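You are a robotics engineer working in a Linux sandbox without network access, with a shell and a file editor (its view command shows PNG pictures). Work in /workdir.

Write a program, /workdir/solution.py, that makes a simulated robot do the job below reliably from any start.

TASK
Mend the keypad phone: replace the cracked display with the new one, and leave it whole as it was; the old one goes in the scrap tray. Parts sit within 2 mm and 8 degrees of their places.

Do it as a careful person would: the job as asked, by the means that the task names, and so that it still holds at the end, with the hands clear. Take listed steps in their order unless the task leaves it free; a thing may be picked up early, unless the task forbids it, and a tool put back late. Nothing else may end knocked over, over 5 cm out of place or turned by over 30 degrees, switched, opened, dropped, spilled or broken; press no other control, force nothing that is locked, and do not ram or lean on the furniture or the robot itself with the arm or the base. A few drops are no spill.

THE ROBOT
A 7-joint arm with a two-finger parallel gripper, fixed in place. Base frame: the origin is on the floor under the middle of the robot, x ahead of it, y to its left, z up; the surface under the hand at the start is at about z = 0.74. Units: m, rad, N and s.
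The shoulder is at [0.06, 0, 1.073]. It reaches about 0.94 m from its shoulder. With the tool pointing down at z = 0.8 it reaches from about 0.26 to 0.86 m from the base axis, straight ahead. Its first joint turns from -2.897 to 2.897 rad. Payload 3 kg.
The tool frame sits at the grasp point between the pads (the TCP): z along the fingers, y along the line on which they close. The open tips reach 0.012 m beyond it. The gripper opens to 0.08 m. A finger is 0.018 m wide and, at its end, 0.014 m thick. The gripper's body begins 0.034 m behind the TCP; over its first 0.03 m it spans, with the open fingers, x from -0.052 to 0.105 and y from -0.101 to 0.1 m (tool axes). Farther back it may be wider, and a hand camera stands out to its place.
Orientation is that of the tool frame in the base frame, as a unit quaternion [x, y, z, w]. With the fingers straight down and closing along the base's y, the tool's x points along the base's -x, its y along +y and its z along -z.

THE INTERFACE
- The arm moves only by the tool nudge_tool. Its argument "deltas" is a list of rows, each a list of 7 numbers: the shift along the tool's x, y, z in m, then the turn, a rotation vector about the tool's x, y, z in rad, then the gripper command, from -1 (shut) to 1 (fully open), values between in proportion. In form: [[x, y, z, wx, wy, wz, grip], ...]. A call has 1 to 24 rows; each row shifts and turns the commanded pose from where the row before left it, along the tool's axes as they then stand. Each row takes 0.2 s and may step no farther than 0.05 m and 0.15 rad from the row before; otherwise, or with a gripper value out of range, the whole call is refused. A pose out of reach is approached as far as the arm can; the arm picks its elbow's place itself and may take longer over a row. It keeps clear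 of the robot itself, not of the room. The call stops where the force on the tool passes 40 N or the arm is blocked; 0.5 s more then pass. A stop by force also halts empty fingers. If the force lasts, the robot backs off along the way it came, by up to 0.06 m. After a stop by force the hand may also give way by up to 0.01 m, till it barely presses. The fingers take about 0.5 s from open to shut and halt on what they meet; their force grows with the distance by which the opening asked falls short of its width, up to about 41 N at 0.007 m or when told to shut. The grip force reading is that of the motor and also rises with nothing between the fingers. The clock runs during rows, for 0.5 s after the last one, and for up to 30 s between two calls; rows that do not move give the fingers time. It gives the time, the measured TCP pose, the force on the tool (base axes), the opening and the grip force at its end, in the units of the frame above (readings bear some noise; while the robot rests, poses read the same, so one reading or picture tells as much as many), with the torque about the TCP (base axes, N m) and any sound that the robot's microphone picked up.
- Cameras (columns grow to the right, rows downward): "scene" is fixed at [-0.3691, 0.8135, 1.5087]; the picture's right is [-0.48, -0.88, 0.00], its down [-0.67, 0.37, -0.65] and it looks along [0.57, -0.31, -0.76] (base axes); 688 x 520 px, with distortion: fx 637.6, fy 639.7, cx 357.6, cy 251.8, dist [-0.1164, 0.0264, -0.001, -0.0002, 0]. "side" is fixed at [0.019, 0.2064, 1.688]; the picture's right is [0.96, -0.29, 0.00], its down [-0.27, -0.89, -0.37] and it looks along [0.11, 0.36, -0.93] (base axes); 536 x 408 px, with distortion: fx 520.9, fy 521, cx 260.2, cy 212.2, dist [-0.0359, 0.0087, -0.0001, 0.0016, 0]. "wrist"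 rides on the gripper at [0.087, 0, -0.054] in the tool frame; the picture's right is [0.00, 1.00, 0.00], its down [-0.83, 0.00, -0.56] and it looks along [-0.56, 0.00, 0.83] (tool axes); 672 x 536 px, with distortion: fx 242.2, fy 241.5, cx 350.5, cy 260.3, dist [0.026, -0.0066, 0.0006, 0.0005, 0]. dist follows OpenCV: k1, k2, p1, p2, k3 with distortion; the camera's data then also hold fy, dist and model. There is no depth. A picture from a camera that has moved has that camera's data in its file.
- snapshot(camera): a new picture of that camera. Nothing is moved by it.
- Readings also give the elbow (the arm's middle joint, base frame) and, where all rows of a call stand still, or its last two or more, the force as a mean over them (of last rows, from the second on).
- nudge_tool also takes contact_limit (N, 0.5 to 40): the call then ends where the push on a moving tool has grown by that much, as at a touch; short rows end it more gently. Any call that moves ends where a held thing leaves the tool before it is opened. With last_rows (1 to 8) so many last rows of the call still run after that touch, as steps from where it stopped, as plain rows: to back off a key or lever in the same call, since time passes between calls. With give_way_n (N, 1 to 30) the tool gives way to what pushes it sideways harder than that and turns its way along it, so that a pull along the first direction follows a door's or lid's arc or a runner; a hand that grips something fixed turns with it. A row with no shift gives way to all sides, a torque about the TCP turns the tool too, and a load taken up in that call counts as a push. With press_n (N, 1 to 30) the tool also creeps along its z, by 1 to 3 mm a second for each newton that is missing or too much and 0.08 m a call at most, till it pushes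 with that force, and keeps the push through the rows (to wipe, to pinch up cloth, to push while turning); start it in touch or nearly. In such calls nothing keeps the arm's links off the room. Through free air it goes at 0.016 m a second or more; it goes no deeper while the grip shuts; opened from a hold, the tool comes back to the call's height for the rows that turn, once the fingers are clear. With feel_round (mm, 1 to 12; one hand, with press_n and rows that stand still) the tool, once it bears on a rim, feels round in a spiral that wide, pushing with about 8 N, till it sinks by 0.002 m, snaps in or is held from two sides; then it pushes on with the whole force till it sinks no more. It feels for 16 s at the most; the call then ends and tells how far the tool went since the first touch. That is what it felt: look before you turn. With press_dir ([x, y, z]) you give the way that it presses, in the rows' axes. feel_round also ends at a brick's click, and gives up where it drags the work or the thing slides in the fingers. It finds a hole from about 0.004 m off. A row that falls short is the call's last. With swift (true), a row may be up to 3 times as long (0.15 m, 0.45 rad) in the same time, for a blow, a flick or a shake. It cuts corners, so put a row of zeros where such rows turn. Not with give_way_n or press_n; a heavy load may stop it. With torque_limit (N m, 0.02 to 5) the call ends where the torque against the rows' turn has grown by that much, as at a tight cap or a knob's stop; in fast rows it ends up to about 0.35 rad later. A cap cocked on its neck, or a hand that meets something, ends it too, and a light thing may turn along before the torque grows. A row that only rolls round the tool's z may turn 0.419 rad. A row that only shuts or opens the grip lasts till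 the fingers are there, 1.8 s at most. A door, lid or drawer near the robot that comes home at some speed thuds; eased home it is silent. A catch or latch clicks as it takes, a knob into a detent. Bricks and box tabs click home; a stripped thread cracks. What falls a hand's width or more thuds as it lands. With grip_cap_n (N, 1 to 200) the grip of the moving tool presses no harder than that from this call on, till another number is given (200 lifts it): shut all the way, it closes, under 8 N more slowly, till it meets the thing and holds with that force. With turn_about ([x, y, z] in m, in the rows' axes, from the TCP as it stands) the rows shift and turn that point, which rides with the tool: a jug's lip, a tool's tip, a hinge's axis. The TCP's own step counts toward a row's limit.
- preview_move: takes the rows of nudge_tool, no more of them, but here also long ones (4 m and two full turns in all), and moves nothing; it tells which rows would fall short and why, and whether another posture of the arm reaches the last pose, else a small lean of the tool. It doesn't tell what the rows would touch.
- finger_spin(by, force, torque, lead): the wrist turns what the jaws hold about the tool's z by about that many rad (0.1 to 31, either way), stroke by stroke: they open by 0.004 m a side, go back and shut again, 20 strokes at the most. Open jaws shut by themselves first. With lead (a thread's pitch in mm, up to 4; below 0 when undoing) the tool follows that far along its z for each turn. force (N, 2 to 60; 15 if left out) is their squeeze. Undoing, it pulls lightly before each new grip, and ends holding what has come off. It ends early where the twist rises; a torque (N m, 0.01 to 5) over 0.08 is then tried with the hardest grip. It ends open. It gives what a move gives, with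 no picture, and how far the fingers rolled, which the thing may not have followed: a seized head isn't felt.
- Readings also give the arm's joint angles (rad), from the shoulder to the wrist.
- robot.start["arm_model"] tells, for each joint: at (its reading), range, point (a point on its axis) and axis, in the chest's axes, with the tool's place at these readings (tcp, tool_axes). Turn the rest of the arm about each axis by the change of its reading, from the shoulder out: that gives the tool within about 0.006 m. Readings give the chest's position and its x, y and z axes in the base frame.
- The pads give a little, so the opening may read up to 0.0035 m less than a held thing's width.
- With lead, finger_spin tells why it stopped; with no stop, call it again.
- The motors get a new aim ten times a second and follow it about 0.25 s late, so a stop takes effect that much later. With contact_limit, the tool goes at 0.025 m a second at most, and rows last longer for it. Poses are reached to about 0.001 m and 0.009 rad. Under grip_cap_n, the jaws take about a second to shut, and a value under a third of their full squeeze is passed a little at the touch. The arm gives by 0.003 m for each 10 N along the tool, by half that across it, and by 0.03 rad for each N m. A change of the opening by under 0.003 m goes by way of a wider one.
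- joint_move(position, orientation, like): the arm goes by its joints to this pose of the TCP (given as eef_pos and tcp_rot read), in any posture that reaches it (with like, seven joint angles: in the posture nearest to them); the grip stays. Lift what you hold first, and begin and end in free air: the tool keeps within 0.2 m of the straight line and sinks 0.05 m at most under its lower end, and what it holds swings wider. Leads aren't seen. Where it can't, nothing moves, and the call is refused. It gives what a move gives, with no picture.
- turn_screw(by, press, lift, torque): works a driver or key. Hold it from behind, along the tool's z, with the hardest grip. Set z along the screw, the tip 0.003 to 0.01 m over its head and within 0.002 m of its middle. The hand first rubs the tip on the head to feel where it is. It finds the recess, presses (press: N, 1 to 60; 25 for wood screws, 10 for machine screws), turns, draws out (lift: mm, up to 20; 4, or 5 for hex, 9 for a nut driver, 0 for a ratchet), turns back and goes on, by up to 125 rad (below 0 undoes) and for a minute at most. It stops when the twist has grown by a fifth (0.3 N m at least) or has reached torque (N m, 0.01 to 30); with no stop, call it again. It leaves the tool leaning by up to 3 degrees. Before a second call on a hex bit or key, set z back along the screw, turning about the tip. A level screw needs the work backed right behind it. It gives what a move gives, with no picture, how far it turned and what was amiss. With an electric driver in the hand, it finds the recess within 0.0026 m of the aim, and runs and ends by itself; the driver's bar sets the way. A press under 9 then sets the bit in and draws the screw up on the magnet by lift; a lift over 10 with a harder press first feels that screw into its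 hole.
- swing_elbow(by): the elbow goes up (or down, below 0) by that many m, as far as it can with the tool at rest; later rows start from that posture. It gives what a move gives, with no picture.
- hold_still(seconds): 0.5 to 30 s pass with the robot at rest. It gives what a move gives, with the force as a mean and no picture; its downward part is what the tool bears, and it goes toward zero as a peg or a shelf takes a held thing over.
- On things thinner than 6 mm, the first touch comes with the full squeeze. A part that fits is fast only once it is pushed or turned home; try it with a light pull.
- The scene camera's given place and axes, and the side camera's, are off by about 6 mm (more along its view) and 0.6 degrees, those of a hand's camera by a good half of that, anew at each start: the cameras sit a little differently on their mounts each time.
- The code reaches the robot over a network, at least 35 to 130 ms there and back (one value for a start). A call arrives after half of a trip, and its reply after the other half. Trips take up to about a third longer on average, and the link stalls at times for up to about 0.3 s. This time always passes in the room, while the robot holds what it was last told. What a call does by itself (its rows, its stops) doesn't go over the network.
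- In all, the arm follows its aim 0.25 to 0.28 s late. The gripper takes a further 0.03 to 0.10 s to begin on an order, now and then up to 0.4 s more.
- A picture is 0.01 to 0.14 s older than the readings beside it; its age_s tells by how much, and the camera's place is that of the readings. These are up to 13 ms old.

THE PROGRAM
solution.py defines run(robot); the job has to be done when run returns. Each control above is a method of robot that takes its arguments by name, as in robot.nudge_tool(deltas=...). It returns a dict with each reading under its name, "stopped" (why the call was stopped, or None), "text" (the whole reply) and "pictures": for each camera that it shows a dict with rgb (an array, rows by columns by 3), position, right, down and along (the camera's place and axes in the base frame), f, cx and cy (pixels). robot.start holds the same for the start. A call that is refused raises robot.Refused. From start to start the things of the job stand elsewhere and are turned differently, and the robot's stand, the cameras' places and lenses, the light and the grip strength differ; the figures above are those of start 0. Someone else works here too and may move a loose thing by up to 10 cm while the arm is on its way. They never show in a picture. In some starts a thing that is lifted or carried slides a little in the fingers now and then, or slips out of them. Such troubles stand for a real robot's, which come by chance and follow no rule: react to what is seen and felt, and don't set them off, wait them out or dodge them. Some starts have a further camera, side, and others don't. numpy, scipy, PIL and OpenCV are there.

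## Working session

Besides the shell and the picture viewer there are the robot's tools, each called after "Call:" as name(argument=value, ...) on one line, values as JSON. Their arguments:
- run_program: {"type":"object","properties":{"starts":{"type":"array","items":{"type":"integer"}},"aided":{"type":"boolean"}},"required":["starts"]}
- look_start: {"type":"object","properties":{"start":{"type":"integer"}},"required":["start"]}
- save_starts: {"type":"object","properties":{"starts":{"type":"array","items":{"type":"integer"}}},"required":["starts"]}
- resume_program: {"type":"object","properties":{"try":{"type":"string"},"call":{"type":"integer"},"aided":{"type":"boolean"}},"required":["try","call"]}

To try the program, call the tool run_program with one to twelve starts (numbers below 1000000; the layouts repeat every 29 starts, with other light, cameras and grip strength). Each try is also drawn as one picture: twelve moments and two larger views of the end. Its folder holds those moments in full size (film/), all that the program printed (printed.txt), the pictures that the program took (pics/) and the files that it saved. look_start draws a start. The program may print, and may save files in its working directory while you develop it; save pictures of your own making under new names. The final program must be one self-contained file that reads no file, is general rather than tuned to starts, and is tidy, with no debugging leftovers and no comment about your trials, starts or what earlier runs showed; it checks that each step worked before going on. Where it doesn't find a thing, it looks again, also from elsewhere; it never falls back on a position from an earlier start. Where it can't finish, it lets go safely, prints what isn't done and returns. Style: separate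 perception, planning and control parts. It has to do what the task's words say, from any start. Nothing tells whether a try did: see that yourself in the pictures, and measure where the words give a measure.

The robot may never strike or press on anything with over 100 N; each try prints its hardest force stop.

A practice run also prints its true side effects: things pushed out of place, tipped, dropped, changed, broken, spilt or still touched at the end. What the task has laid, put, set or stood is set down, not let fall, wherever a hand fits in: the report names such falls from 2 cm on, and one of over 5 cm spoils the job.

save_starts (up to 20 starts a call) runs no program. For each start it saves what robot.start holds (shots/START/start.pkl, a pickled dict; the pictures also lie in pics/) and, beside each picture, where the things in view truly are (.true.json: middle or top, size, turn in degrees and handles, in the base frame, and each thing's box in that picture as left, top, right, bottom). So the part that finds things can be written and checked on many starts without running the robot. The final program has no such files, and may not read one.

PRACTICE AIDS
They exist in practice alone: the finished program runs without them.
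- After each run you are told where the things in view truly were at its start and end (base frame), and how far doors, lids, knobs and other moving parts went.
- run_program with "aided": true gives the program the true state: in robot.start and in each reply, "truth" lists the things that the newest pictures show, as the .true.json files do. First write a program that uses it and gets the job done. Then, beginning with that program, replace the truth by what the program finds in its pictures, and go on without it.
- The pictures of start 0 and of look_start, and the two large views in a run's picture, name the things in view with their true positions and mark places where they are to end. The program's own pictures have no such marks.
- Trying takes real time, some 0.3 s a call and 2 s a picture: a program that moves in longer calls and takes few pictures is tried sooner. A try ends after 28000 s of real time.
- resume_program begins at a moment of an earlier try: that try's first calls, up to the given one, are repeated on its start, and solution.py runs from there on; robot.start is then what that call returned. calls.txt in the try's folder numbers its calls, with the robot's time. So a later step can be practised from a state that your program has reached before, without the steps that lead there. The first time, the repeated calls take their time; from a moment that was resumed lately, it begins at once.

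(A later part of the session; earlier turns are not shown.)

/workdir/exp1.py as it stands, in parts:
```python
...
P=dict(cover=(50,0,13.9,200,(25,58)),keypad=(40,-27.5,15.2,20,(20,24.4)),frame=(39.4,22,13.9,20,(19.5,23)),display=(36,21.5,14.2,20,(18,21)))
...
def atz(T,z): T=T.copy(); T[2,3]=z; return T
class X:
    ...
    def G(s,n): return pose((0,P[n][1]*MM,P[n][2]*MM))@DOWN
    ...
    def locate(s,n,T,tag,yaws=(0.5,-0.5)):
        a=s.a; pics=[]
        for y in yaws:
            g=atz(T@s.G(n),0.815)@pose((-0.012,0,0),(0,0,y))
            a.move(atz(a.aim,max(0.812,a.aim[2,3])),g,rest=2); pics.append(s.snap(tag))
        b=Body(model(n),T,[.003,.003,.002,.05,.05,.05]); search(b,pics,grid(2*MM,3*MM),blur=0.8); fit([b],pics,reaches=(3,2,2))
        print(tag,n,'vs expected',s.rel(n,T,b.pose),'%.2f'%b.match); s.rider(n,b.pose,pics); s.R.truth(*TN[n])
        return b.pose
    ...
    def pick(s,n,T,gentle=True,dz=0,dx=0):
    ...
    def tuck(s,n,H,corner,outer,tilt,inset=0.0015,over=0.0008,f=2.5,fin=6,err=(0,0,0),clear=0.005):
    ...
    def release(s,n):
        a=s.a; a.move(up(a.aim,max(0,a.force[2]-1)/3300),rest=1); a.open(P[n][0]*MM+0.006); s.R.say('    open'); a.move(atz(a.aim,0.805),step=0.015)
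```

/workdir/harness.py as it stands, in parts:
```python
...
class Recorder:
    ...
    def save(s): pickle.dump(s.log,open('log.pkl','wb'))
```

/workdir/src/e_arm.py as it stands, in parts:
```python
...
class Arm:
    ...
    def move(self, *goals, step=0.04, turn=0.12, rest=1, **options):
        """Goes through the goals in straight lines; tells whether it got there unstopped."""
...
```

```bash
cd /workdir; cut -c1-230 runs/014_start0/printed.txt
```

```text
== cover
   gentle [ 0.06  0.07 -0.06] [120.1 599.3 784. ] F [0.15, -0.03, -0.03] M [0.0, 0.06, -0.03] op 0.0498 7.9   t 13.2
   shut [ 0.06  0.07 -0.06] [120.1 599.3 784. ] F [-0.14, -0.1, -0.08] M [-0.01, 0.02, 0.02] op 0.0493 39.7   t 14.6
   #9 8  [121.5 599.3 789.9] F [-0.1, -0.2, -0.5] M [-0.04, -0.02, 0.0] op 0.0493 39.1  pop t 16.8
   lifted [121.5 599.3 789.9] F [-0.1, -0.2, -0.5] M [-0.04, -0.02, 0.0] op 0.0493 39.1  pop t 16.8
    held cover vs prior [-0.03  0.33 -0.14  0.38 -0.32 -0.39] 0.93
   set [-0.18  0.72  0.  ] [ -0.4 639.3 767.1] F [-0.1, 0.2, 0.2] M [-0.03, 0.0, -0.02] op 0.0493 39.4 stopped in row 6: the force on the tool changed by as much a  t 23.4
rest cover vs expected [ 0.44 -0.3  -0.06 -0.28  0.03  0.05] 0.96
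   truth front cover ([0.0, 0.64, 0.757], 0.0, 0, [0.753, 0.761])
== keypad
   gentle [-0.04 -0.26  0.34] [120.4 571.9 784.9] F [0.14, -0.14, 0.03] M [-0.01, 0.01, 0.01] op 0.0396 5.5   t 39.5
   shut [-0.04 -0.26  0.34] [120.4 571.9 784.9] F [-0.11, -0.03, 0.23] M [-0.01, -0.03, 0.02] op 0.039 18.6   t 40.9
   lifted [120.1 571.8 791.8] F [-0.1, 0.3, -0.1] M [-0.01, 0.0, -0.04] op 0.039 18.0   t 43.0
    held keypad vs prior [-0.07  0.08  0.12  0.07 -0.03 -0.25] 0.85
      rider [ 0.01 -0.37 -0.02] [1.96 0.2  0.64] 1.00
   set [-0.99  0.32 -0.4 ] [-75.  677.5 768.1] F [0.2, 1.2, 0.9] M [0.02, 0.03, -0.02] op 0.039 17.8 stopped in row 7: the force on the tool changed by as much a  t 50.7
rest keypad vs expected [-0.16  0.06 -0.13 -0.14 -0.47  0.09] 0.95
      rider [ 0.1  -0.22 -0.15] [1.57 0.21 0.46] 0.97
   truth keypad ([-0.075, 0.678, 0.757], 0.0, 0, [0.753, 0.761])
   truth menu rocker ([-0.075, 0.694, 0.76], 0.0, 0, [0.758, 0.763])
== frame
   gentle [-1.44 -0.01  0.14] [120.2 622.8 783.8] F [0.11, -0.13, -0.03] M [0.04, 0.01, 0.0] op 0.0389 7.9   t 72.2
   shut [-1.44 -0.01  0.14] [120.2 622.8 783.8] F [0.25, 0.18, 0.06] M [0.0, -0.02, 0.02] op 0.0386 19.3   t 73.6
   #50 8  [120.3 623.4 789.7] F [-0.3, -0.5, 0.4] M [-0.02, 0.01, 0.06] op 0.0386 19.1  pop t 75.8
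   lifted [120.3 623.4 789.7] F [-0.3, -0.5, 0.4] M [-0.02, 0.01, 0.06] op 0.0386 19.1  pop t 75.8
    held frame vs prior [-0.   -0.13  0.32 -0.09 -0.44 -0.17] 0.96
      rider [ 0.01  0.13 -0.04] [ 2.34  0.23 -0.31] 1.00
   set [-0.52  0.97 -1.28] [-35.8 491.6 758.7] F [0.7, 0.3, 0.3] M [0.01, 0.01, 0.03] op 0.0386 19.5 stopped in row 4: the force on the tool changed by as much a  t 82.8
rest frame vs expected [ 0.11 -0.14 -0.1  -0.75  0.21  0.12] 0.93
      rider [0.03 0.02 0.31] [3.3  0.12 0.16] 1.00
   truth display frame ([-0.036, 0.493, 0.748], 0.0, 0, [0.745, 0.75])
   truth ear speaker ([-0.036, 0.517, 0.749], 0.0, 0, [0.747, 0.751])
== old
   gentle [-0.14 -0.01 -0.16] [120.2 621.  784.4] F [0.1, 0.08, -0.05] M [-0.02, -0.01, -0.03] op 0.0357 5.5   t 99.0
   shut [-0.14 -0.01 -0.06] [120.2 621.  784.3] F [0.23, 0.0, 0.1] M [0.01, 0.0, -0.02] op 0.0351 18.2   t 100.3
   lifted [121.4 621.3 789.4] F [-0.7, 0.3, -0.1] M [-0.01, 0.04, 0.02] op 0.0351 17.6   t 102.5
    held display vs prior [-0.05  0.2   0.19  0.24  0.08 -0.22] 0.91
   set [ 0.2   0.73 -0.23] [236.3 642.8 758.3] F [-0.2, -0.5, 1.0] M [-0.02, -0.05, -0.02] op 0.0351 18.6 stopped in row 4: the force on the tool changed by as much a  t 108.7
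new display vs expected [-0.32 -0.08  0.07 -0.14  0.08 -0.44] 0.97
   truth new display ([0.197, 0.468, 0.755], 8.0, 0, [0.753, 0.757])
   gentle [-0.68 -0.08 -0.44] [196.7 468.1 767.7] F [-0.07, -0.23, 0.06] M [0.02, 0.02, 0.05] op 0.0353 5.1   t 126.7
   shut [-0.68 -0.08 -0.44] [196.7 468.1 767.7] F [-0.09, 0.05, 0.09] M [-0.03, 0.03, 0.0] op 0.0353 18.1   t 128.1
   lifted [196.8 467.2 774.4] F [0.2, -0.1, 1.0] M [0.01, 0.01, -0.04] op 0.0353 18.2   t 130.3
    held display vs prior [-0.02  0.08  0.2   0.46 -0.4  -0.01] 0.92
    touch [-1.39 -0.81  1.48 -2.13  1.87 -0.12] corner [-1.36 -0.87  0.11] [119.4 621.3 785.9] F [-0.8, -0.4, 0.1] M [-0.02, -0.02, 0.02] op 0.0353 18.5 stopped in row 11: the force on the tool changed by as much   t 139.3
    down [-1.11 -0.34  0.77 -1.89  1.95 -0.12] corner [-1.08 -0.4  -0.53] [119.7 621.7 785.2] F [-0.08, -0.31, 2.48] M [0.02, 0.02, -0.02] op 0.0353 18.4   t 140.7
    slid [ 0.43  0.32  0.58 -2.05  1.79 -0.12] corner [ 0.46  0.26 -0.74] [121.2 622.4 785. ] F [-1.38, -0.59, 2.84] M [0.07, -0.03, 0.05] op 0.0353 18.2   t 142.7
    flat [ 0.5   0.74  0.33 -0.35 -0.07 -0.12] corner [0.55 0.71 0.23] [120.8 622.4 784.8] F [-3.64, -1.44, 2.69] M [-0.05, 0.02, -0.06] op 0.0353 18.8   t 145.4
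    home [ 0.3   0.18 -0.27 -0.19 -0.07 -0.12] corner [ 0.35  0.15 -0.31] [120.6 621.8 784.2] F [-0.73, 0.52, 5.29] M [-0.05, -0.05, 0.04] op 0.0353 18.3   t 148.1
    open [120.6 621.7 784.3] F [-0.24, 0.08, 0.12] M [0.01, 0.0, -0.01] op 0.0421 0.0   t 151.3
seated display vs expected [ 0.38 -0.16  0.08 -0.26  0.01 -0.  ] 0.91
   truth new display ([0.121, 0.621, 0.772], 0.0, 0, [0.77, 0.774])
== frame 104
   gentle [ 0.88 -0.45 -0.29] [-35.3 489.2 759.4] F [-0.17, 0.05, -0.12] M [0.03, 0.0, 0.0] op 0.0391 8.1   t 170.1
   shut [ 0.88 -0.45 -0.29] [-35.3 489.2 759.4] F [-0.01, 0.01, 0.0] M [0.01, -0.01, 0.01] op 0.0388 19.1   t 171.5
   lifted [-36.  490.6 766.3] F [0.0, 0.6, -0.5] M [0.0, -0.02, -0.03] op 0.0388 19.6   t 173.7
    held frame vs prior [ 0.02 -0.18  0.48  0.94 -0.71  0.25] 0.95
      rider [0.94 0.51 0.2 ] [ 0.73 -2.76  1.39] 1.00
    touch [ 1.84  1.5   2.94 -2.22  2.13  0.22] corner [1.73 1.54 1.32] [122.7 622.9 786.7] F [0.3, 0.2, 0.7] M [0.04, -0.03, 0.0] op 0.0388 19.3 stopped in row 8: the force on the tool changed by as much a  t 183.6
    down [ 1.86  1.82  2.73 -2.14  2.05  0.22] corner [1.75 1.86 1.18] [122.7 623.2 786.5] F [0.19, -0.24, 2.64] M [0.0, 0.02, 0.02] op 0.0388 19.5   t 185.0
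    slid [-0.12 -0.77  1.53 -2.06  1.97  0.22] corner [-0.23 -0.72  0.04] [120.7 620.6 785.3] F [1.06, 2.21, 2.43] M [0.09, -0.01, -0.01] op 0.0388 19.5   t 187.6
   #125 11 {'press_n': 2.5} [120.3 620.6 784.3] F [2.69, 1.45, 3.08] M [-0.03, -0.02, 0.02] op 0.0388 19.0  snap t 190.4
    flat [-0.13 -0.3   0.53 -0.11  0.35  0.14] corner [-0.18 -0.25  0.37] [120.3 620.6 784.3] F [2.69, 1.45, 3.08] M [-0.03, -0.02, 0.02] op 0.0388 19.0  snap t 190.4
    home [-0.11 -0.34  0.43  0.13  0.27  0.14] corner [-0.16 -0.3   0.39] [120.3 620.5 784.2] F [0.82, -1.82, 12.53] M [-0.07, 0.01, 0.03] op 0.0388 19.5   t 192.6
    open [120.3 620.5 784.2] F [0.15, 0.26, 0.25] M [-0.02, 0.03, 0.01] op 0.0456 0.2   t 195.8
seated frame vs expected [ 0.1  -0.19  0.15 -0.36 -0.23  0.19] 0.91
      rider [0.99 0.45 0.43] [ 2.65 -2.53  1.83] 1.00
   truth display frame ([0.12, 0.625, 0.773], 0.0, 0, [0.77, 0.775])
   truth ear speaker ([0.121, 0.649, 0.775], 2.0, 3, [0.772, 0.777])
== keypad 133
   gentle [0.74 0.04 0.27] [-75.4 676.9 768.2] F [0.05, -0.11, -0.04] M [0.05, -0.02, 0.0] op 0.04 5.7   t 211.3
   shut [0.74 0.04 0.27] [-75.4 676.9 768.2] F [0.06, 0.11, -0.04] M [0.03, -0.03, 0.01] op 0.039 18.1   t 212.7
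   lifted [-74.8 675.7 774.6] F [0.0, -0.7, 0.7] M [0.01, 0.0, 0.0] op 0.039 18.3   t 214.9
    held keypad vs prior [-0.2   0.41  0.1   0.11  1.29 -0.11] 0.81
      rider [ 0.14 -0.3   0.02] [ 2.93 -0.95  0.39] 0.76
    touch [-2.17  1.85  1.97  2.14  2.18 -0.03] corner [-2.21  1.87  0.3 ] [118.4 572.  786.7] F [0.2, 0.7, -0.7] M [0.04, 0.01, -0.01] op 0.039 18.4 stopped in row 11: the force on the tool changed by as much   t 223.2
    down [-1.99  1.93  1.87  2.06  2.26 -0.19] corner [-2.1   1.89  0.2 ] [118.6 572.1 786.6] F [-0.19, -0.66, 2.45] M [-0.08, 0.06, -0.03] op 0.039 18.3   t 224.6
    slid [ 0.36 -0.27  1.97  2.06  2.1  -0.19] corner [ 0.25 -0.31  0.36] [120.9 569.9 786.7] F [-2.37, 1.49, 2.5] M [-0.04, -0.02, -0.05] op 0.039 18.6   t 227.2
    flat [ 0.34 -0.07  0.11  0.12 -0.17 -0.21] corner [ 0.25 -0.14  0.12] [120.3 570.6 784.9] F [-0.99, 3.07, 2.62] M [-0.02, -0.07, -0.03] op 0.039 17.9   t 230.0
    home [ 0.34 -0.07  0.01  0.12 -0.17 -0.21] corner [ 0.25 -0.14  0.02] [120.3 570.6 784.8] F [-0.94, 1.42, 5.86] M [-0.05, -0.03, -0.05] op 0.039 18.4   t 232.2
    open [119.8 569.4 783.9] F [0.24, 0.38, 0.48] M [-0.01, -0.05, 0.02] op 0.0465 0.1   t 234.6
seated keypad vs expected [ 0.32 -0.41 -0.01  0.22 -0.16 -0.1 ] 0.94
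      rider [ 0.14 -0.4  -0.21] [ 0.55 -0.11  0.14] 0.99
   truth keypad ([0.121, 0.572, 0.774], 0.0, 0, [0.77, 0.778])
   truth menu rocker ([0.121, 0.587, 0.777], 0.0, 0, [0.775, 0.78])
== cover 157
   gentle [-0.37  0.33  0.04] [ -0.4 639.8 766.8] F [0.09, -0.12, -0.21] M [-0.03, 0.0, 0.0] op 0.0497 4.8   t 248.1
   shut [-0.37  0.33  0.04] [ -0.4 639.8 766.8] F [0.08, -0.01, -0.09] M [0.01, 0.01, 0.0] op 0.0498 39.3   t 249.5
   lifted [  0.8 640.3 772.6] F [-0.3, 0.6, -0.4] M [0.02, 0.0, 0.0] op 0.0498 38.9   t 251.7
    held cover vs prior [-0.08 -0.01  0.18  0.25  0.34 -0.29] 0.84
    touch [ 0.65  0.01  2.   -0.81  2.04 -0.07] corner [ 0.7  -0.04  0.29] [121.3 600.  785.7] F [-0.2, -0.1, 0.5] M [-0.01, 0.05, 0.01] op 0.0498 39.2 stopped in row 11: the force on the tool changed by as much   t 260.6
    down [ 1.05  0.41  1.9  -0.81  2.04 -0.07] corner [1.09 0.36 0.19] [121.7 600.4 785.6] F [-0.85, -0.39, 2.55] M [0.13, -0.07, -0.04] op 0.0498 39.3   t 262.1
    slid [-0.45  0.04  2.   -0.65  2.04 -0.16] corner [-0.32 -0.03  0.45] [120.2 600.  785.7] F [1.9, 3.74, 1.52] M [0.12, -0.09, -0.02] op 0.0498 38.7   t 264.1
    flat [-0.04  0.02  0.89  0.08  0.34  0.09] corner [-0.14  0.06  0.82] [120.2 599.8 784.6] F [1.93, 4.03, 2.21] M [0.05, -0.05, -0.1] op 0.0498 39.4   t 266.5
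   #173 8 {'press_n': 15} [120.1 600.2 783.4] F [0.65, -1.71, 15.08] M [-0.26, -0.22, 0.0] op 0.0498 39.7  snap, pop t 268.7
    home [ 0.03  0.44 -0.31  0.17 -0.39 -0.07] corner [0.1  0.41 0.03] [120.1 600.2 783.4] F [0.65, -1.71, 15.08] M [-0.26, -0.22, 0.0] op 0.0498 39.7  snap, pop t 268.7
   #175 3  [120.1 600.2 783.4] F [0.14, 0.11, -0.17] M [0.02, 0.01, -0.03] op 0.0566 0.0  pop t 271.5
    open [120.1 600.2 783.4] F [0.14, 0.11, -0.17] M [0.02, 0.01, -0.03] op 0.0566 0.0  pop t 271.5
seated cover vs expected [ 0.04  0.31  0.52  0.3  -0.06  0.25] 0.83
   truth front cover ([0.12, 0.6, 0.774], 0.0, 0, [0.77, 0.778])
180 ['pop', 'pop', 'snap', 'snap', 'pop', 'pop']
```

```bash
cd /workdir; cat > solution.py <<'E'
import sys; sys.path.insert(0,'/workdir')
from exp1 import *
def run(robot):
    x=X(robot); a=x.a; T=x.T
    try:
        a.move(atz(T@x.G('cover'),0.95),rest=2)
        x.locate('cover',T,'start')
        for k,(fin,cap) in enumerate(((6,200),(10,200),(15,200),(10,20),(15,20))):
            print('=====',fin,cap,x.R.n); P['cover']=P['cover'][:3]+(cap,)+P['cover'][4:]
            H=x.pick('cover',T)
            x.tuck('cover',H,(1,1),True,(2*DEG,1*DEG),fin=fin,inset=0.001)
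            x.R.verbose=True; a.move(a.aim,rest=4); x.release('cover'); x.R.verbose=False; x.locate('cover',T,'seated')
        print(x.R.n,a.sounds)
    finally: x.R.save()
E
```

```text
(no output)
```

Call:
run_program(starts=[0], aided=true)

```text
start 0: the program ran to its end; ended at 207 s after 139 calls; force stops 0; side effects: none; picture: runs/015_start0/film.png
truly, at the start (base frame, m): new display middle [0.197, 0.468, 0.755], turned 8.0 degrees; keypad middle [0.12, 0.572, 0.774], turned 0.0 degrees; menu rocker middle [0.12, 0.588, 0.777], turned 0.0 degrees; display frame middle [0.12, 0.625, 0.773], turned 0.0 degrees; front cover middle [0.12, 0.6, 0.774], turned 0.0 degrees; cracked display middle [0.12, 0.621, 0.772], turned 0.0 degrees; scrap top [0.237, 0.643, 0.744], turned -46.0 degrees; thumb nut middle [-0.193, 0.529, 0.752], turned 180.0 degrees; nylon washer middle [-0.238, 0.481, 0.755], turned 0.0 degrees; thumb nut middle [-0.193, 0.582, 0.752], turned 180.0 degrees; nylon washer middle [-0.238, 0.547, 0.755], turned 0.0 degrees; work rest middle [-0.035, 0.585, 0.75], turned 0.0 degrees; corner block middle [-0.301, 0.48, 0.753], turned 0.0 degrees; thumb nut middle [-0.193, 0.634, 0.752], turned 180.0 degrees; nylon washer middle [-0.238, 0.613, 0.755], turned 0.0 degrees; fittings board middle [-0.25, 0.58, 0.746], turned 0.0 degrees
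truly, at the end (base frame, m): new display middle [0.197, 0.468, 0.755], turned 8.0 degrees; keypad middle [0.12, 0.572, 0.774], turned 0.0 degrees; menu rocker middle [0.12, 0.588, 0.777], turned 0.0 degrees; display frame middle [0.12, 0.625, 0.773], turned 0.0 degrees; front cover middle [0.12, 0.6, 0.774], turned 0.0 degrees; cracked display middle [0.12, 0.621, 0.772], turned 0.0 degrees; scrap top [0.237, 0.643, 0.744], turned -46.0 degrees; scrap tray middle [0.237, 0.643, 0.751], turned -46.0 degrees; work rest middle [-0.035, 0.585, 0.75], turned 0.0 degrees; display rest middle [0.197, 0.468, 0.746], turned 5.0 degrees; keypad phone leaflet middle [0.117, 0.846, 0.873], turned -1.0 degrees; thumb nut middle [-0.193, 0.634, 0.752], turned 180.0 degrees; thumb nut middle [-0.193, 0.582, 0.752], turned 180.0 degrees; thumb nut middle [-0.193, 0.687, 0.752], turned 180.0 degrees; thumb nut middle [-0.193, 0.529, 0.752], turned 180.0 degrees; nylon washer middle [-0.238, 0.613, 0.755], turned 0.0 degrees
op 0.0557 0.0   t 159.7
   #107 3  [119.6 597.5 802.4] F [0.0, 0.9, 0.2] M [0.01, 0.01, 0.03] op 0.0557 0.1   t 160.9
seated cover vs expected [ 0.11  0.22  0.04  0.12  0.07 -0.03] 0.88
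   truth front cover ([0.12, 0.6, 0.774], 0.0, 0, [0.77, 0.778])
===== 15 20 111
   #120 4 {'grip_cap_n': 6} [120.1 599.6 783.7] F [0.95, 0.23, -0.14] M [-0.01, -0.01, 0.01] op 0.0498 8.1  pop t 177.8
   gentle [-0.24  0.07  0.24] [120.1 599.6 783.7] F [0.95, 0.23, -0.14] M [-0.01, -0.01, 0.01] op 0.0498 8.1  pop t 177.8
   shut [-0.54  0.07  0.24] [120.1 599.9 783.7] F [2.2, -0.55, 0.24] M [0.0, -0.02, 0.01] op 0.0498 20.3   t 179.2
   lifted [120.1 600.4 789.7] F [0.4, 0.7, -1.1] M [0.0, -0.01, 0.05] op 0.0498 20.1   t 181.4
    held cover vs prior [ 0.02  0.5  -0.02  0.29 -0.82  0.04] 0.88
    touch [ 0.37  1.33  2.8  -1.09  2.02 -0.06] corner [0.4  1.28 0.82] [121.2 601.  786.5] F [0.1, -0.7, -0.8] M [0.03, 0.03, 0.03] op 0.0498 19.7 stopped in row 8: the force on the tool changed by as much a  t 187.4
    down [ 0.31  1.4   1.3  -0.76  1.86 -0.07] corner [ 0.35  1.37 -0.29] [121.1 601.  785. ] F [-0.66, -1.52, 1.87] M [0.09, -0.06, -0.02] op 0.0498 20.1   t 188.8
    slid [-0.29  0.1   1.4  -0.76  1.86 -0.15] corner [-0.16  0.03 -0.19] [120.5 599.7 785.1] F [1.8, 4.46, 1.28] M [0.12, -0.08, -0.01] op 0.0498 20.2   t 191.0
   #130 9 {'press_n': 2.5} [120.4 599.8 783.4] F [2.17, 5.31, 1.64] M [-0.03, -0.13, 0.08] op 0.0498 19.8  snap t 193.4
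    flat [ 0.08  0.44 -0.32  0.21 -0.09  0.01] corner [ 0.06  0.44 -0.07] [120.4 599.8 783.4] F [2.17, 5.31, 1.64] M [-0.03, -0.13, 0.08] op 0.0498 19.8  snap t 193.4
    home [ 0.12  0.44 -0.32  0.21 -0.25  0.01] corner [0.1  0.44 0.  ] [120.4 599.8 783.4] F [1.35, -1.04, 15.11] M [-0.07, -0.13, 0.06] op 0.0498 19.7   t 195.7
   #132 5  [120.4 599.8 783.3] F [1.25, -1.07, 14.39] M [-0.08, -0.21, 0.07] op 0.0498 19.8   t 197.2
   #133 2  [120.4 599.8 783.3] F [-0.1, 4.1, 5.1] M [0.07, -0.07, 0.02] op 0.0498 19.6   t 198.3
   #134 3  [120.4 599.8 783.3] F [0.03, 0.16, 0.41] M [-0.03, -0.01, 0.01] op 0.0557 0.2   t 200.1
    open [120.4 599.8 783.3] F [0.03, 0.16, 0.41] M [-0.03, -0.01, 0.01] op 0.0557 0.2   t 200.1
   #135 3  [117.8 597.6 802. ] F [-0.2, -0.3, 0.2] M [0.01, 0.02, -0.01] op 0.0557 0.0   t 201.3
seated cover vs expected [ 0.25  0.24  0.36  0.18 -0.07  0.01] 0.93
   truth front cover ([0.12, 0.6, 0.774], 0.0, 0, [0.77, 0.778])
139 ['pop', 'snap', 'pop', 'snap', 'pop', 'snap', 'pop', 'snap', 'pop', 'snap', 'pop', 'snap']
```

```bash
cd /workdir; grep -v 'truth\|gentle\|touch\|  down' runs/015_start0/printed.txt | cut -c1-200
```

```text
start cover vs expected [ 0.17  0.43 -0.2   0.29 -0.12  0.02] 0.96
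===== 6 200 5
   #10 4 {'grip_cap_n': 6} [119.7 599.4 783.8] F [0.14, -0.02, -0.08] M [-0.04, -0.02, 0.0] op 0.0498 8.1  pop t 17.6
   #11 4 {'grip_cap_n': 200} [120.1 599.4 783.8] F [0.87, 0.06, 0.07] M [0.0, -0.02, -0.01] op 0.0491 39.7  snap t 19.0
   shut [-0.04  0.07  0.14] [120.1 599.4 783.8] F [0.87, 0.06, 0.07] M [0.0, -0.02, -0.01] op 0.0491 39.7  snap t 19.0
   #12 8  [120.2 600.3 790.2] F [-0.3, -1.2, -0.5] M [0.01, -0.01, 0.01] op 0.0491 38.8  pop t 21.2
   lifted [120.2 600.3 790.2] F [-0.3, -1.2, -0.5] M [0.01, -0.01, 0.01] op 0.0491 38.8  pop t 21.2
    held cover vs prior [-0.03  0.39 -0.26  0.11 -0.32 -0.04] 0.92
    slid [-0.1  -0.03  1.55 -0.7   2.11  0.02] corner [-0.15 -0.03 -0.07] [120.7 599.2 785.6] F [0.59, 3.41, 1.31] M [0.08, -0.06, 0.0] op 0.0491 39.2   t 31.0
    flat [-0.54  0.13  0.74 -0.05 -0.16 -0.14] corner [-0.4   0.07  0.76] [119.7 599.2 784.8] F [1.31, 3.92, 2.36] M [0.07, -0.02, 0.03] op 0.0491 39.0   t 33.4
   #21 9 {'press_n': 6} [120.4 599.5 784. ] F [-0.23, 3.5, 6.08] M [0.05, -0.09, -0.02] op 0.0491 39.3  snap t 35.8
    home [ 0.16  0.47 -0.06  0.11 -0.16 -0.14] corner [0.3  0.41 0.13] [120.4 599.5 784. ] F [-0.23, 3.5, 6.08] M [0.05, -0.09, -0.02] op 0.0491 39.3  snap t 35.8
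   #22 5  [120.4 599.5 784. ] F [-0.46, 3.1, 6.54] M [0.06, -0.06, -0.02] op 0.0491 39.6   t 37.4
   #23 2  [120.4 599.5 784. ] F [-2.0, 3.9, 3.8] M [-0.01, -0.01, -0.05] op 0.0491 38.8   t 38.4
   #24 3  [120.3 599.5 784. ] F [-0.1, 0.14, 0.26] M [0.01, 0.01, 0.01] op 0.0565 0.1   t 40.0
    open [120.3 599.5 784. ] F [-0.1, 0.14, 0.26] M [0.01, 0.01, 0.01] op 0.0565 0.1   t 40.0
   #25 3  [120.2 597.2 802.8] F [0.9, 0.2, 1.2] M [-0.02, 0.01, -0.03] op 0.0565 0.1   t 41.3
seated cover vs expected [ 0.08  0.34  0.16  0.17  0.   -0.03] 0.90
===== 10 200 29
   shut [ 0.36 -0.03  0.04] [120.2 599.  783.9] F [-0.47, -0.27, 0.06] M [-0.02, 0.0, -0.03] op 0.0497 40.0   t 59.6
   #40 8  [120.1 598.8 790.5] F [0.5, -0.2, -0.4] M [-0.01, -0.03, 0.03] op 0.0497 40.0  pop t 61.8
   lifted [120.1 598.8 790.5] F [0.5, -0.2, -0.4] M [-0.01, -0.03, 0.03] op 0.0497 40.0  pop t 61.8
    held cover vs prior [-0.03  0.54 -0.09  0.26 -0.3  -0.14] 0.91
    slid [-0.03 -0.04  1.4  -0.64  1.89 -0.08] corner [ 0.03 -0.09 -0.07] [120.7 598.6 785.4] F [0.91, 2.53, 2.2] M [0.13, -0.02, -0.02] op 0.0497 39.1   t 71.8
   #48 9 {'press_n': 2.5} [120.4 599.  783.8] F [2.22, 5.33, 1.5] M [-0.01, -0.04, 0.03] op 0.0496 39.3  snap t 74.2
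    flat [ 0.18  0.59 -0.19  0.34 -0.22 -0.08] corner [0.26 0.56 0.24] [120.4 599.  783.8] F [2.22, 5.33, 1.5] M [-0.01, -0.04, 0.03] op 0.0496 39.3  snap t 74.2
    home [ 0.16  0.57 -0.19  0.26 -0.14 -0.08] corner [0.24 0.54 0.13] [120.4 599.  783.8] F [1.7, 1.32, 9.85] M [-0.07, 0.02, -0.03] op 0.0496 39.3   t 76.2
   #50 5  [120.4 599.  783.8] F [1.46, 1.27, 9.76] M [-0.07, 0.01, 0.05] op 0.0496 39.1   t 77.8
   #51 2  [120.4 599.  783.9] F [3.5, 2.4, 4.4] M [0.0, 0.01, 0.02] op 0.0496 39.0   t 78.8
   #52 3  [120.4 599.  783.9] F [0.04, 0.24, 0.06] M [-0.01, -0.03, 0.0] op 0.0554 0.1   t 80.6
    open [120.4 599.  783.9] F [0.04, 0.24, 0.06] M [-0.01, -0.03, 0.0] op 0.0554 0.1   t 80.6
   #53 3  [119.3 595.  802.3] F [-0.6, -0.1, 0.1] M [-0.02, -0.01, -0.03] op 0.0554 0.1   t 81.8
seated cover vs expected [ 0.05  0.33  0.28  0.15  0.06 -0.03] 0.90
===== 15 200 57
   shut [-0.54 -0.13  0.44] [120.3 599.9 783.5] F [-2.76, 1.23, 0.03] M [0.01, -0.01, -0.04] op 0.0496 39.7   t 102.0
   #70 8  [120.  601.3 790.3] F [0.7, -0.8, -0.3] M [-0.01, 0.02, -0.01] op 0.0496 39.8  pop t 104.2
   lifted [120.  601.3 790.3] F [0.7, -0.8, -0.3] M [-0.01, 0.02, -0.01] op 0.0496 39.8  pop t 104.2
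    held cover vs prior [-0.01  0.5  -0.09  0.43 -0.53 -0.11] 0.93
    slid [-0.31  0.05  1.42 -0.87  1.74  0.03] corner [-0.37  0.05 -0.22] [120.4 599.7 785. ] F [0.99, 2.75, 2.4] M [0.16, -0.06, 0.01] op 0.0496 39.7   t 114.7
   #78 9 {'press_n': 2.5} [120.3 599.7 783.4] F [2.67, 5.9, 0.98] M [0.03, -0.13, 0.02] op 0.0496 40.0  snap t 117.1
    flat [ 0.05  0.28 -0.2   0.11 -0.2  -0.05] corner [ 0.09  0.26 -0.  ] [120.3 599.7 783.4] F [2.67, 5.9, 0.98] M [0.03, -0.13, 0.02] op 0.0496 40.0  snap t 117.1
    home [ 0.05  0.28 -0.2   0.11 -0.2  -0.05] corner [ 0.09  0.26 -0.  ] [120.3 599.7 783.4] F [1.76, -0.72, 15.49] M [-0.1, -0.1, -0.02] op 0.0496 39.5   t 119.3
   #80 5  [120.3 599.7 783.4] F [1.6, -1.55, 16.59] M [-0.14, -0.14, 0.02] op 0.0496 40.1   t 120.9
   #81 2  [120.3 599.7 783.4] F [1.6, 4.1, 6.6] M [-0.06, -0.02, 0.01] op 0.0496 39.8   t 121.8
   #82 3  [120.3 599.7 783.4] F [0.01, 0.31, 0.07] M [-0.01, 0.0, -0.02] op 0.0558 0.1   t 124.1
    open [120.3 599.7 783.4] F [0.01, 0.31, 0.07] M [-0.01, 0.0, -0.02] op 0.0558 0.1   t 124.1
   #83 3  [118.9 598.7 801.3] F [-0.1, 0.9, -0.9] M [0.0, -0.04, 0.0] op 0.0558 0.0   t 125.3
seated cover vs expected [-0.08  0.32  0.16  0.09  0.    0.02] 0.89
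===== 10 20 87
   #92 4 {'grip_cap_n': 6} [120.  598.6 783.6] F [-0.05, -0.06, -0.08] M [-0.01, 0.02, 0.01] op 0.0499 5.4  pop t 138.0
   shut [0.76 0.17 0.34] [120.  598.6 783.6] F [0.17, 0.18, -0.3] M [-0.01, -0.04, 0.01] op 0.05 19.8   t 139.4
   lifted [121.4 598.  790.4] F [0.5, -0.6, 0.1] M [-0.01, 0.0, 0.0] op 0.05 19.9   t 141.6
    held cover vs prior [ 0.02  0.51 -0.    0.37 -0.2  -0.28] 0.90
    slid [-0.15  0.02  1.29 -0.45  1.9  -0.07] corner [-0.11 -0.02  0.  ] [120.5 598.3 784.9] F [1.42, 4.84, 1.77] M [0.18, -0.06, 0.0] op 0.05 19.4   t 150.9
   #102 9 {'press_n': 2.5} [120.4 598.6 783.4] F [1.61, 4.39, 2.41] M [-0.03, -0.09, 0.04] op 0.05 20.2  snap t 153.3
    flat [ 0.21  0.43 -0.21  0.04 -0.04 -0.06] corner [ 0.27  0.41 -0.15] [120.4 598.6 783.4] F [1.61, 4.39, 2.41] M [-0.03, -0.09, 0.04] op 0.05 20.2  snap t 153.3
    home [ 0.15  0.55 -0.21  0.12  0.2  -0.06] corner [ 0.21  0.52 -0.17] [120.4 598.7 783.4] F [1.31, 1.47, 9.64] M [-0.07, 0.03, 0.09] op 0.05 19.9   t 155.3
   #104 5  [120.4 598.8 783.3] F [1.34, 1.55, 9.63] M [-0.02, 0.26, 0.07] op 0.05 19.3   t 156.9
   #105 2  [120.4 598.8 783.2] F [3.3, 2.3, 4.9] M [0.04, 0.12, 0.01] op 0.05 19.6   t 157.9
   #106 3  [120.4 598.6 782.9] F [0.01, 0.26, 0.1] M [0.02, -0.01, 0.02] op 0.0557 0.0   t 159.7
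    open [120.4 598.6 782.9] F [0.01, 0.26, 0.1] M [0.02, -0.01, 0.02] op 0.0557 0.0   t 159.7
   #107 3  [119.6 597.5 802.4] F [0.0, 0.9, 0.2] M [0.01, 0.01, 0.03] op 0.0557 0.1   t 160.9
seated cover vs expected [ 0.11  0.22  0.04  0.12  0.07 -0.03] 0.88
===== 15 20 111
   #120 4 {'grip_cap_n': 6} [120.1 599.6 783.7] F [0.95, 0.23, -0.14] M [-0.01, -0.01, 0.01] op 0.0498 8.1  pop t 177.8
   shut [-0.54  0.07  0.24] [120.1 599.9 783.7] F [2.2, -0.55, 0.24] M [0.0, -0.02, 0.01] op 0.0498 20.3   t 179.2
   lifted [120.1 600.4 789.7] F [0.4, 0.7, -1.1] M [0.0, -0.01, 0.05] op 0.0498 20.1   t 181.4
    held cover vs prior [ 0.02  0.5  -0.02  0.29 -0.82  0.04] 0.88
    slid [-0.29  0.1   1.4  -0.76  1.86 -0.15] corner [-0.16  0.03 -0.19] [120.5 599.7 785.1] F [1.8, 4.46, 1.28] M [0.12, -0.08, -0.01] op 0.0498 20.2   t 191.0
   #130 9 {'press_n': 2.5} [120.4 599.8 783.4] F [2.17, 5.31, 1.64] M [-0.03, -0.13, 0.08] op 0.0498 19.8  snap t 193.4
    flat [ 0.08  0.44 -0.32  0.21 -0.09  0.01] corner [ 0.06  0.44 -0.07] [120.4 599.8 783.4] F [2.17, 5.31, 1.64] M [-0.03, -0.13, 0.08] op 0.0498 19.8  snap t 193.4
    home [ 0.12  0.44 -0.32  0.21 -0.25  0.01] corner [0.1  0.44 0.  ] [120.4 599.8 783.4] F [1.35, -1.04, 15.11] M [-0.07, -0.13, 0.06] op 0.0498 19.7   t 195.7
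   #132 5  [120.4 599.8 783.3] F [1.25, -1.07, 14.39] M [-0.08, -0.21, 0.07] op 0.0498 19.8   t 197.2
   #133 2  [120.4 599.8 783.3] F [-0.1, 4.1, 5.1] M [0.07, -0.07, 0.02] op 0.0498 19.6   t 198.3
   #134 3  [120.4 599.8 783.3] F [0.03, 0.16, 0.41] M [-0.03, -0.01, 0.01] op 0.0557 0.2   t 200.1
    open [120.4 599.8 783.3] F [0.03, 0.16, 0.41] M [-0.03, -0.01, 0.01] op 0.0557 0.2   t 200.1
   #135 3  [117.8 597.6 802. ] F [-0.2, -0.3, 0.2] M [0.01, 0.02, -0.01] op 0.0557 0.0   t 201.3
seated cover vs expected [ 0.25  0.24  0.36  0.18 -0.07  0.01] 0.93
139 ['pop', 'snap', 'pop', 'snap', 'pop', 'snap', 'pop', 'snap', 'pop', 'snap', 'pop', 'snap']
```

```bash
cd /workdir; ls; ls src runs; cat src/a_geom.py src/b_models.py
```

```text
__pycache__
ba.py
ba2.py
devlib.py
dv.py
exp1.py
harness.py
mont.py
mz.py
pics
runs
shots
solution.py
src
start0
summ.py
t1.py
v
vis.py
runs:
003_start0
004_start0
005_start0
006_start0
007_start0
008_start0
009_start0
010_start0
011_start0
012_start0
013_start0
014_start0
015_start0

src:
a_geom.py
b_models.py
c_fit.py
e_arm.py
import re

import cv2
import numpy as np
from scipy.ndimage import gaussian_filter1d
from scipy.spatial.transform import Rotation

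MM = 1e-3
DEG = np.pi / 180


# ------------------------------------------------------------------ geometry

def pose(shift=(0, 0, 0), turn=(0, 0, 0)):
    """A 4 x 4 transform from a shift and a rotation vector."""
    T = np.eye(4)
    T[:3, :3] = cv2.Rodrigues(np.array(turn, float))[0]
    T[:3, 3] = shift
    return T


def level(x, y, z, yaw):
    return pose((x, y, z), (0, 0, yaw))


def about(point, turn):
    """A rotation about a point."""
    return pose(point, turn) @ pose(-np.asarray(point, float))


def inverse(T):
    return np.linalg.inv(T)


def apply(T, points):
    return np.asarray(points) @ T[:3, :3].T + T[:3, 3]


def turn_of(T):
    return Rotation.from_matrix(T[:3, :3]).as_rotvec()


def yaw_of(T):
    return np.arctan2(T[1, 0] - T[0, 1], T[0, 0] + T[1, 1])


def tilt_of(T):
    return np.arccos(np.clip(T[2, 2], -1, 1))


def wrap(angle):
    return (angle + np.pi) % (2 * np.pi) - np.pi


def blend(A, B, share):
    """The pose that lies this share of the way from A to B."""
    D = inverse(A) @ B
    return A @ pose(share * D[:3, 3], share * turn_of(D))


# -------------------------------------------------- perception: shape models
# Sizes are in mm. The phone's parts are all drawn in the phone's frame (origin
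# on the middle of the board, y towards the display), so a part that sits in
# its place has the phone's pose.

BRIGHT, DARK, ANY = (1, 1, 1), (-1, -1, -1), (0, 0, 0)
RED, GREEN, BLUE = (2, -1, -1), (-1, 2, -1), (-1, 0, 1)
YELLOW, ORANGE = (1, 1, -2), (1, -0.2, -1.6)


def edge_points(xy, outward, top, foot, hue):
    """Rows of x, y, top, foot, outward normal, and the hue that the inside has more of."""
    hue = np.array(hue, float) / max(np.linalg.norm(hue), 1e-9)
    n = len(xy)
    return np.c_[xy * MM, np.full(n, top * MM), np.full(n, foot * MM), outward, np.tile(hue, (n, 1))]


def slab(x0, x1, y0, y1, top, foot, hue, corner=1.0, gap=2.0, sides='NESW', hole=False):
    """The outline of a block (or of a hole), less its corners."""
    rows = []
    xs = np.linspace(x0 + corner, x1 - corner, max(2, round((x1 - x0 - 2 * corner) / gap) + 1))
    ys = np.linspace(y0 + corner, y1 - corner, max(2, round((y1 - y0 - 2 * corner) / gap) + 1))
    lines = dict(N=(xs, y1, (0, 1)), S=(xs, y0, (0, -1)), E=(x1, ys, (1, 0)), W=(x0, ys, (-1, 0)))
    for side in sides:
        x, y, normal = lines[side]
        xy = np.stack(np.broadcast_arrays(x, y), 1)
        rows.append(edge_points(xy, np.tile(normal, (len(xy), 1)) * (-1 if hole else 1), top, foot, hue))
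    return np.vstack(rows)


def disc(x, y, radius, top, foot, hue, count=8):
    angle = np.arange(count) * 2 * np.pi / count
    outward = np.c_[np.cos(angle), np.sin(angle)]
    return edge_points(radius * outward + (x, y), outward, top, foot, hue)


EDGES = dict(
    cover=[
        slab(-25, 25, -58, 58, 7.3, 1.8, RED, corner=8, gap=3),
        slab(-16.4, 16.4, 4.6, 41.4, 8, 7.4, RED, corner=2, gap=3, hole=True),
        slab(-18.7, 18.7, -51.2, -4.9, 8, 7.8, RED, corner=2, gap=3, hole=True)],
    keypad=[
        slab(-17.8, -11.1, -17.3, -5.8, 8.4, 6, GREEN, corner=1.5, gap=1.5),
        slab(11.1, 17.8, -17.3, -5.8, 8.4, 6, RED, corner=1.5, gap=1.5),
        slab(-17.8, 17.8, -50.2, -19.5, 8.4, 5.3, DARK, corner=2, sides='S'),
        slab(-20, 20, -51.6, -3, 5.2, 0.8, ANY, corner=2, sides='S')],
    rocker=[
        slab(-7.4, 7.4, -17.4, -5.7, 9.9, 9.9, BRIGHT, corner=2.5, gap=1.5),
        slab(-3.3, 3.3, -13.8, -9.2, 9.9, 9.9, DARK, corner=1, gap=1)],
    frame=[
        slab(-19.7, 19.7, -1.2, 44.7, 5.2, 5.2, ANY, corner=1.5, sides='ESW'),
        slab(-19.7, -11, -1.2, 44.7, 5.2, 5.2, ANY, corner=1.5, sides='N'),
        slab(11, 19.7, -1.2, 44.7, 5.2, 5.2, ANY, corner=1.5, sides='N'),
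        slab(-16.3, 16.3, 1.5, 41.2, 5.2, 5.2, ANY, corner=1.5, hole=True),
        slab(-7, 7, -5.15, -1.2, 1, 0.8, ANY, sides='S', gap=1),
        slab(-19.7, -7, -1.2, 44.7, 5.2, 2, ANY, corner=1.5, sides='S'),
        slab(7, 19.7, -1.2, 44.7, 5.2, 2, ANY, corner=1.5, sides='S')],
    speaker=[
        slab(-5.7, 5.7, 46.8, 52.1, 6.4, 6.4, (1.3, 1, 0.2), gap=1)],
    display=[
        slab(-18, 18, 0.5, 42.5, 4.2, 0.3, ANY, corner=1.5, gap=3),
        slab(-16.3, 16.3, 5.4, 41, 4.2, 4.2, DARK, corner=1.5),
        slab(-9.9, 9.9, 1.1, 4.1, 4.2, 4.2, ORANGE, gap=1.5)],
    board=[disc(x, y, 2.25, 0.2, 0.2, BRIGHT) for y in (-23, -31, -39, -47) for x in (-12.5, 0, 12.5)]
    + [disc(x, -11.5, 2, 0.2, 0.2, BRIGHT) for x in (-14, 0, 14)],
    rest=[
        slab(-75, 75, -130, 130, 4, 4, BLUE, corner=4, gap=8)],
)
```

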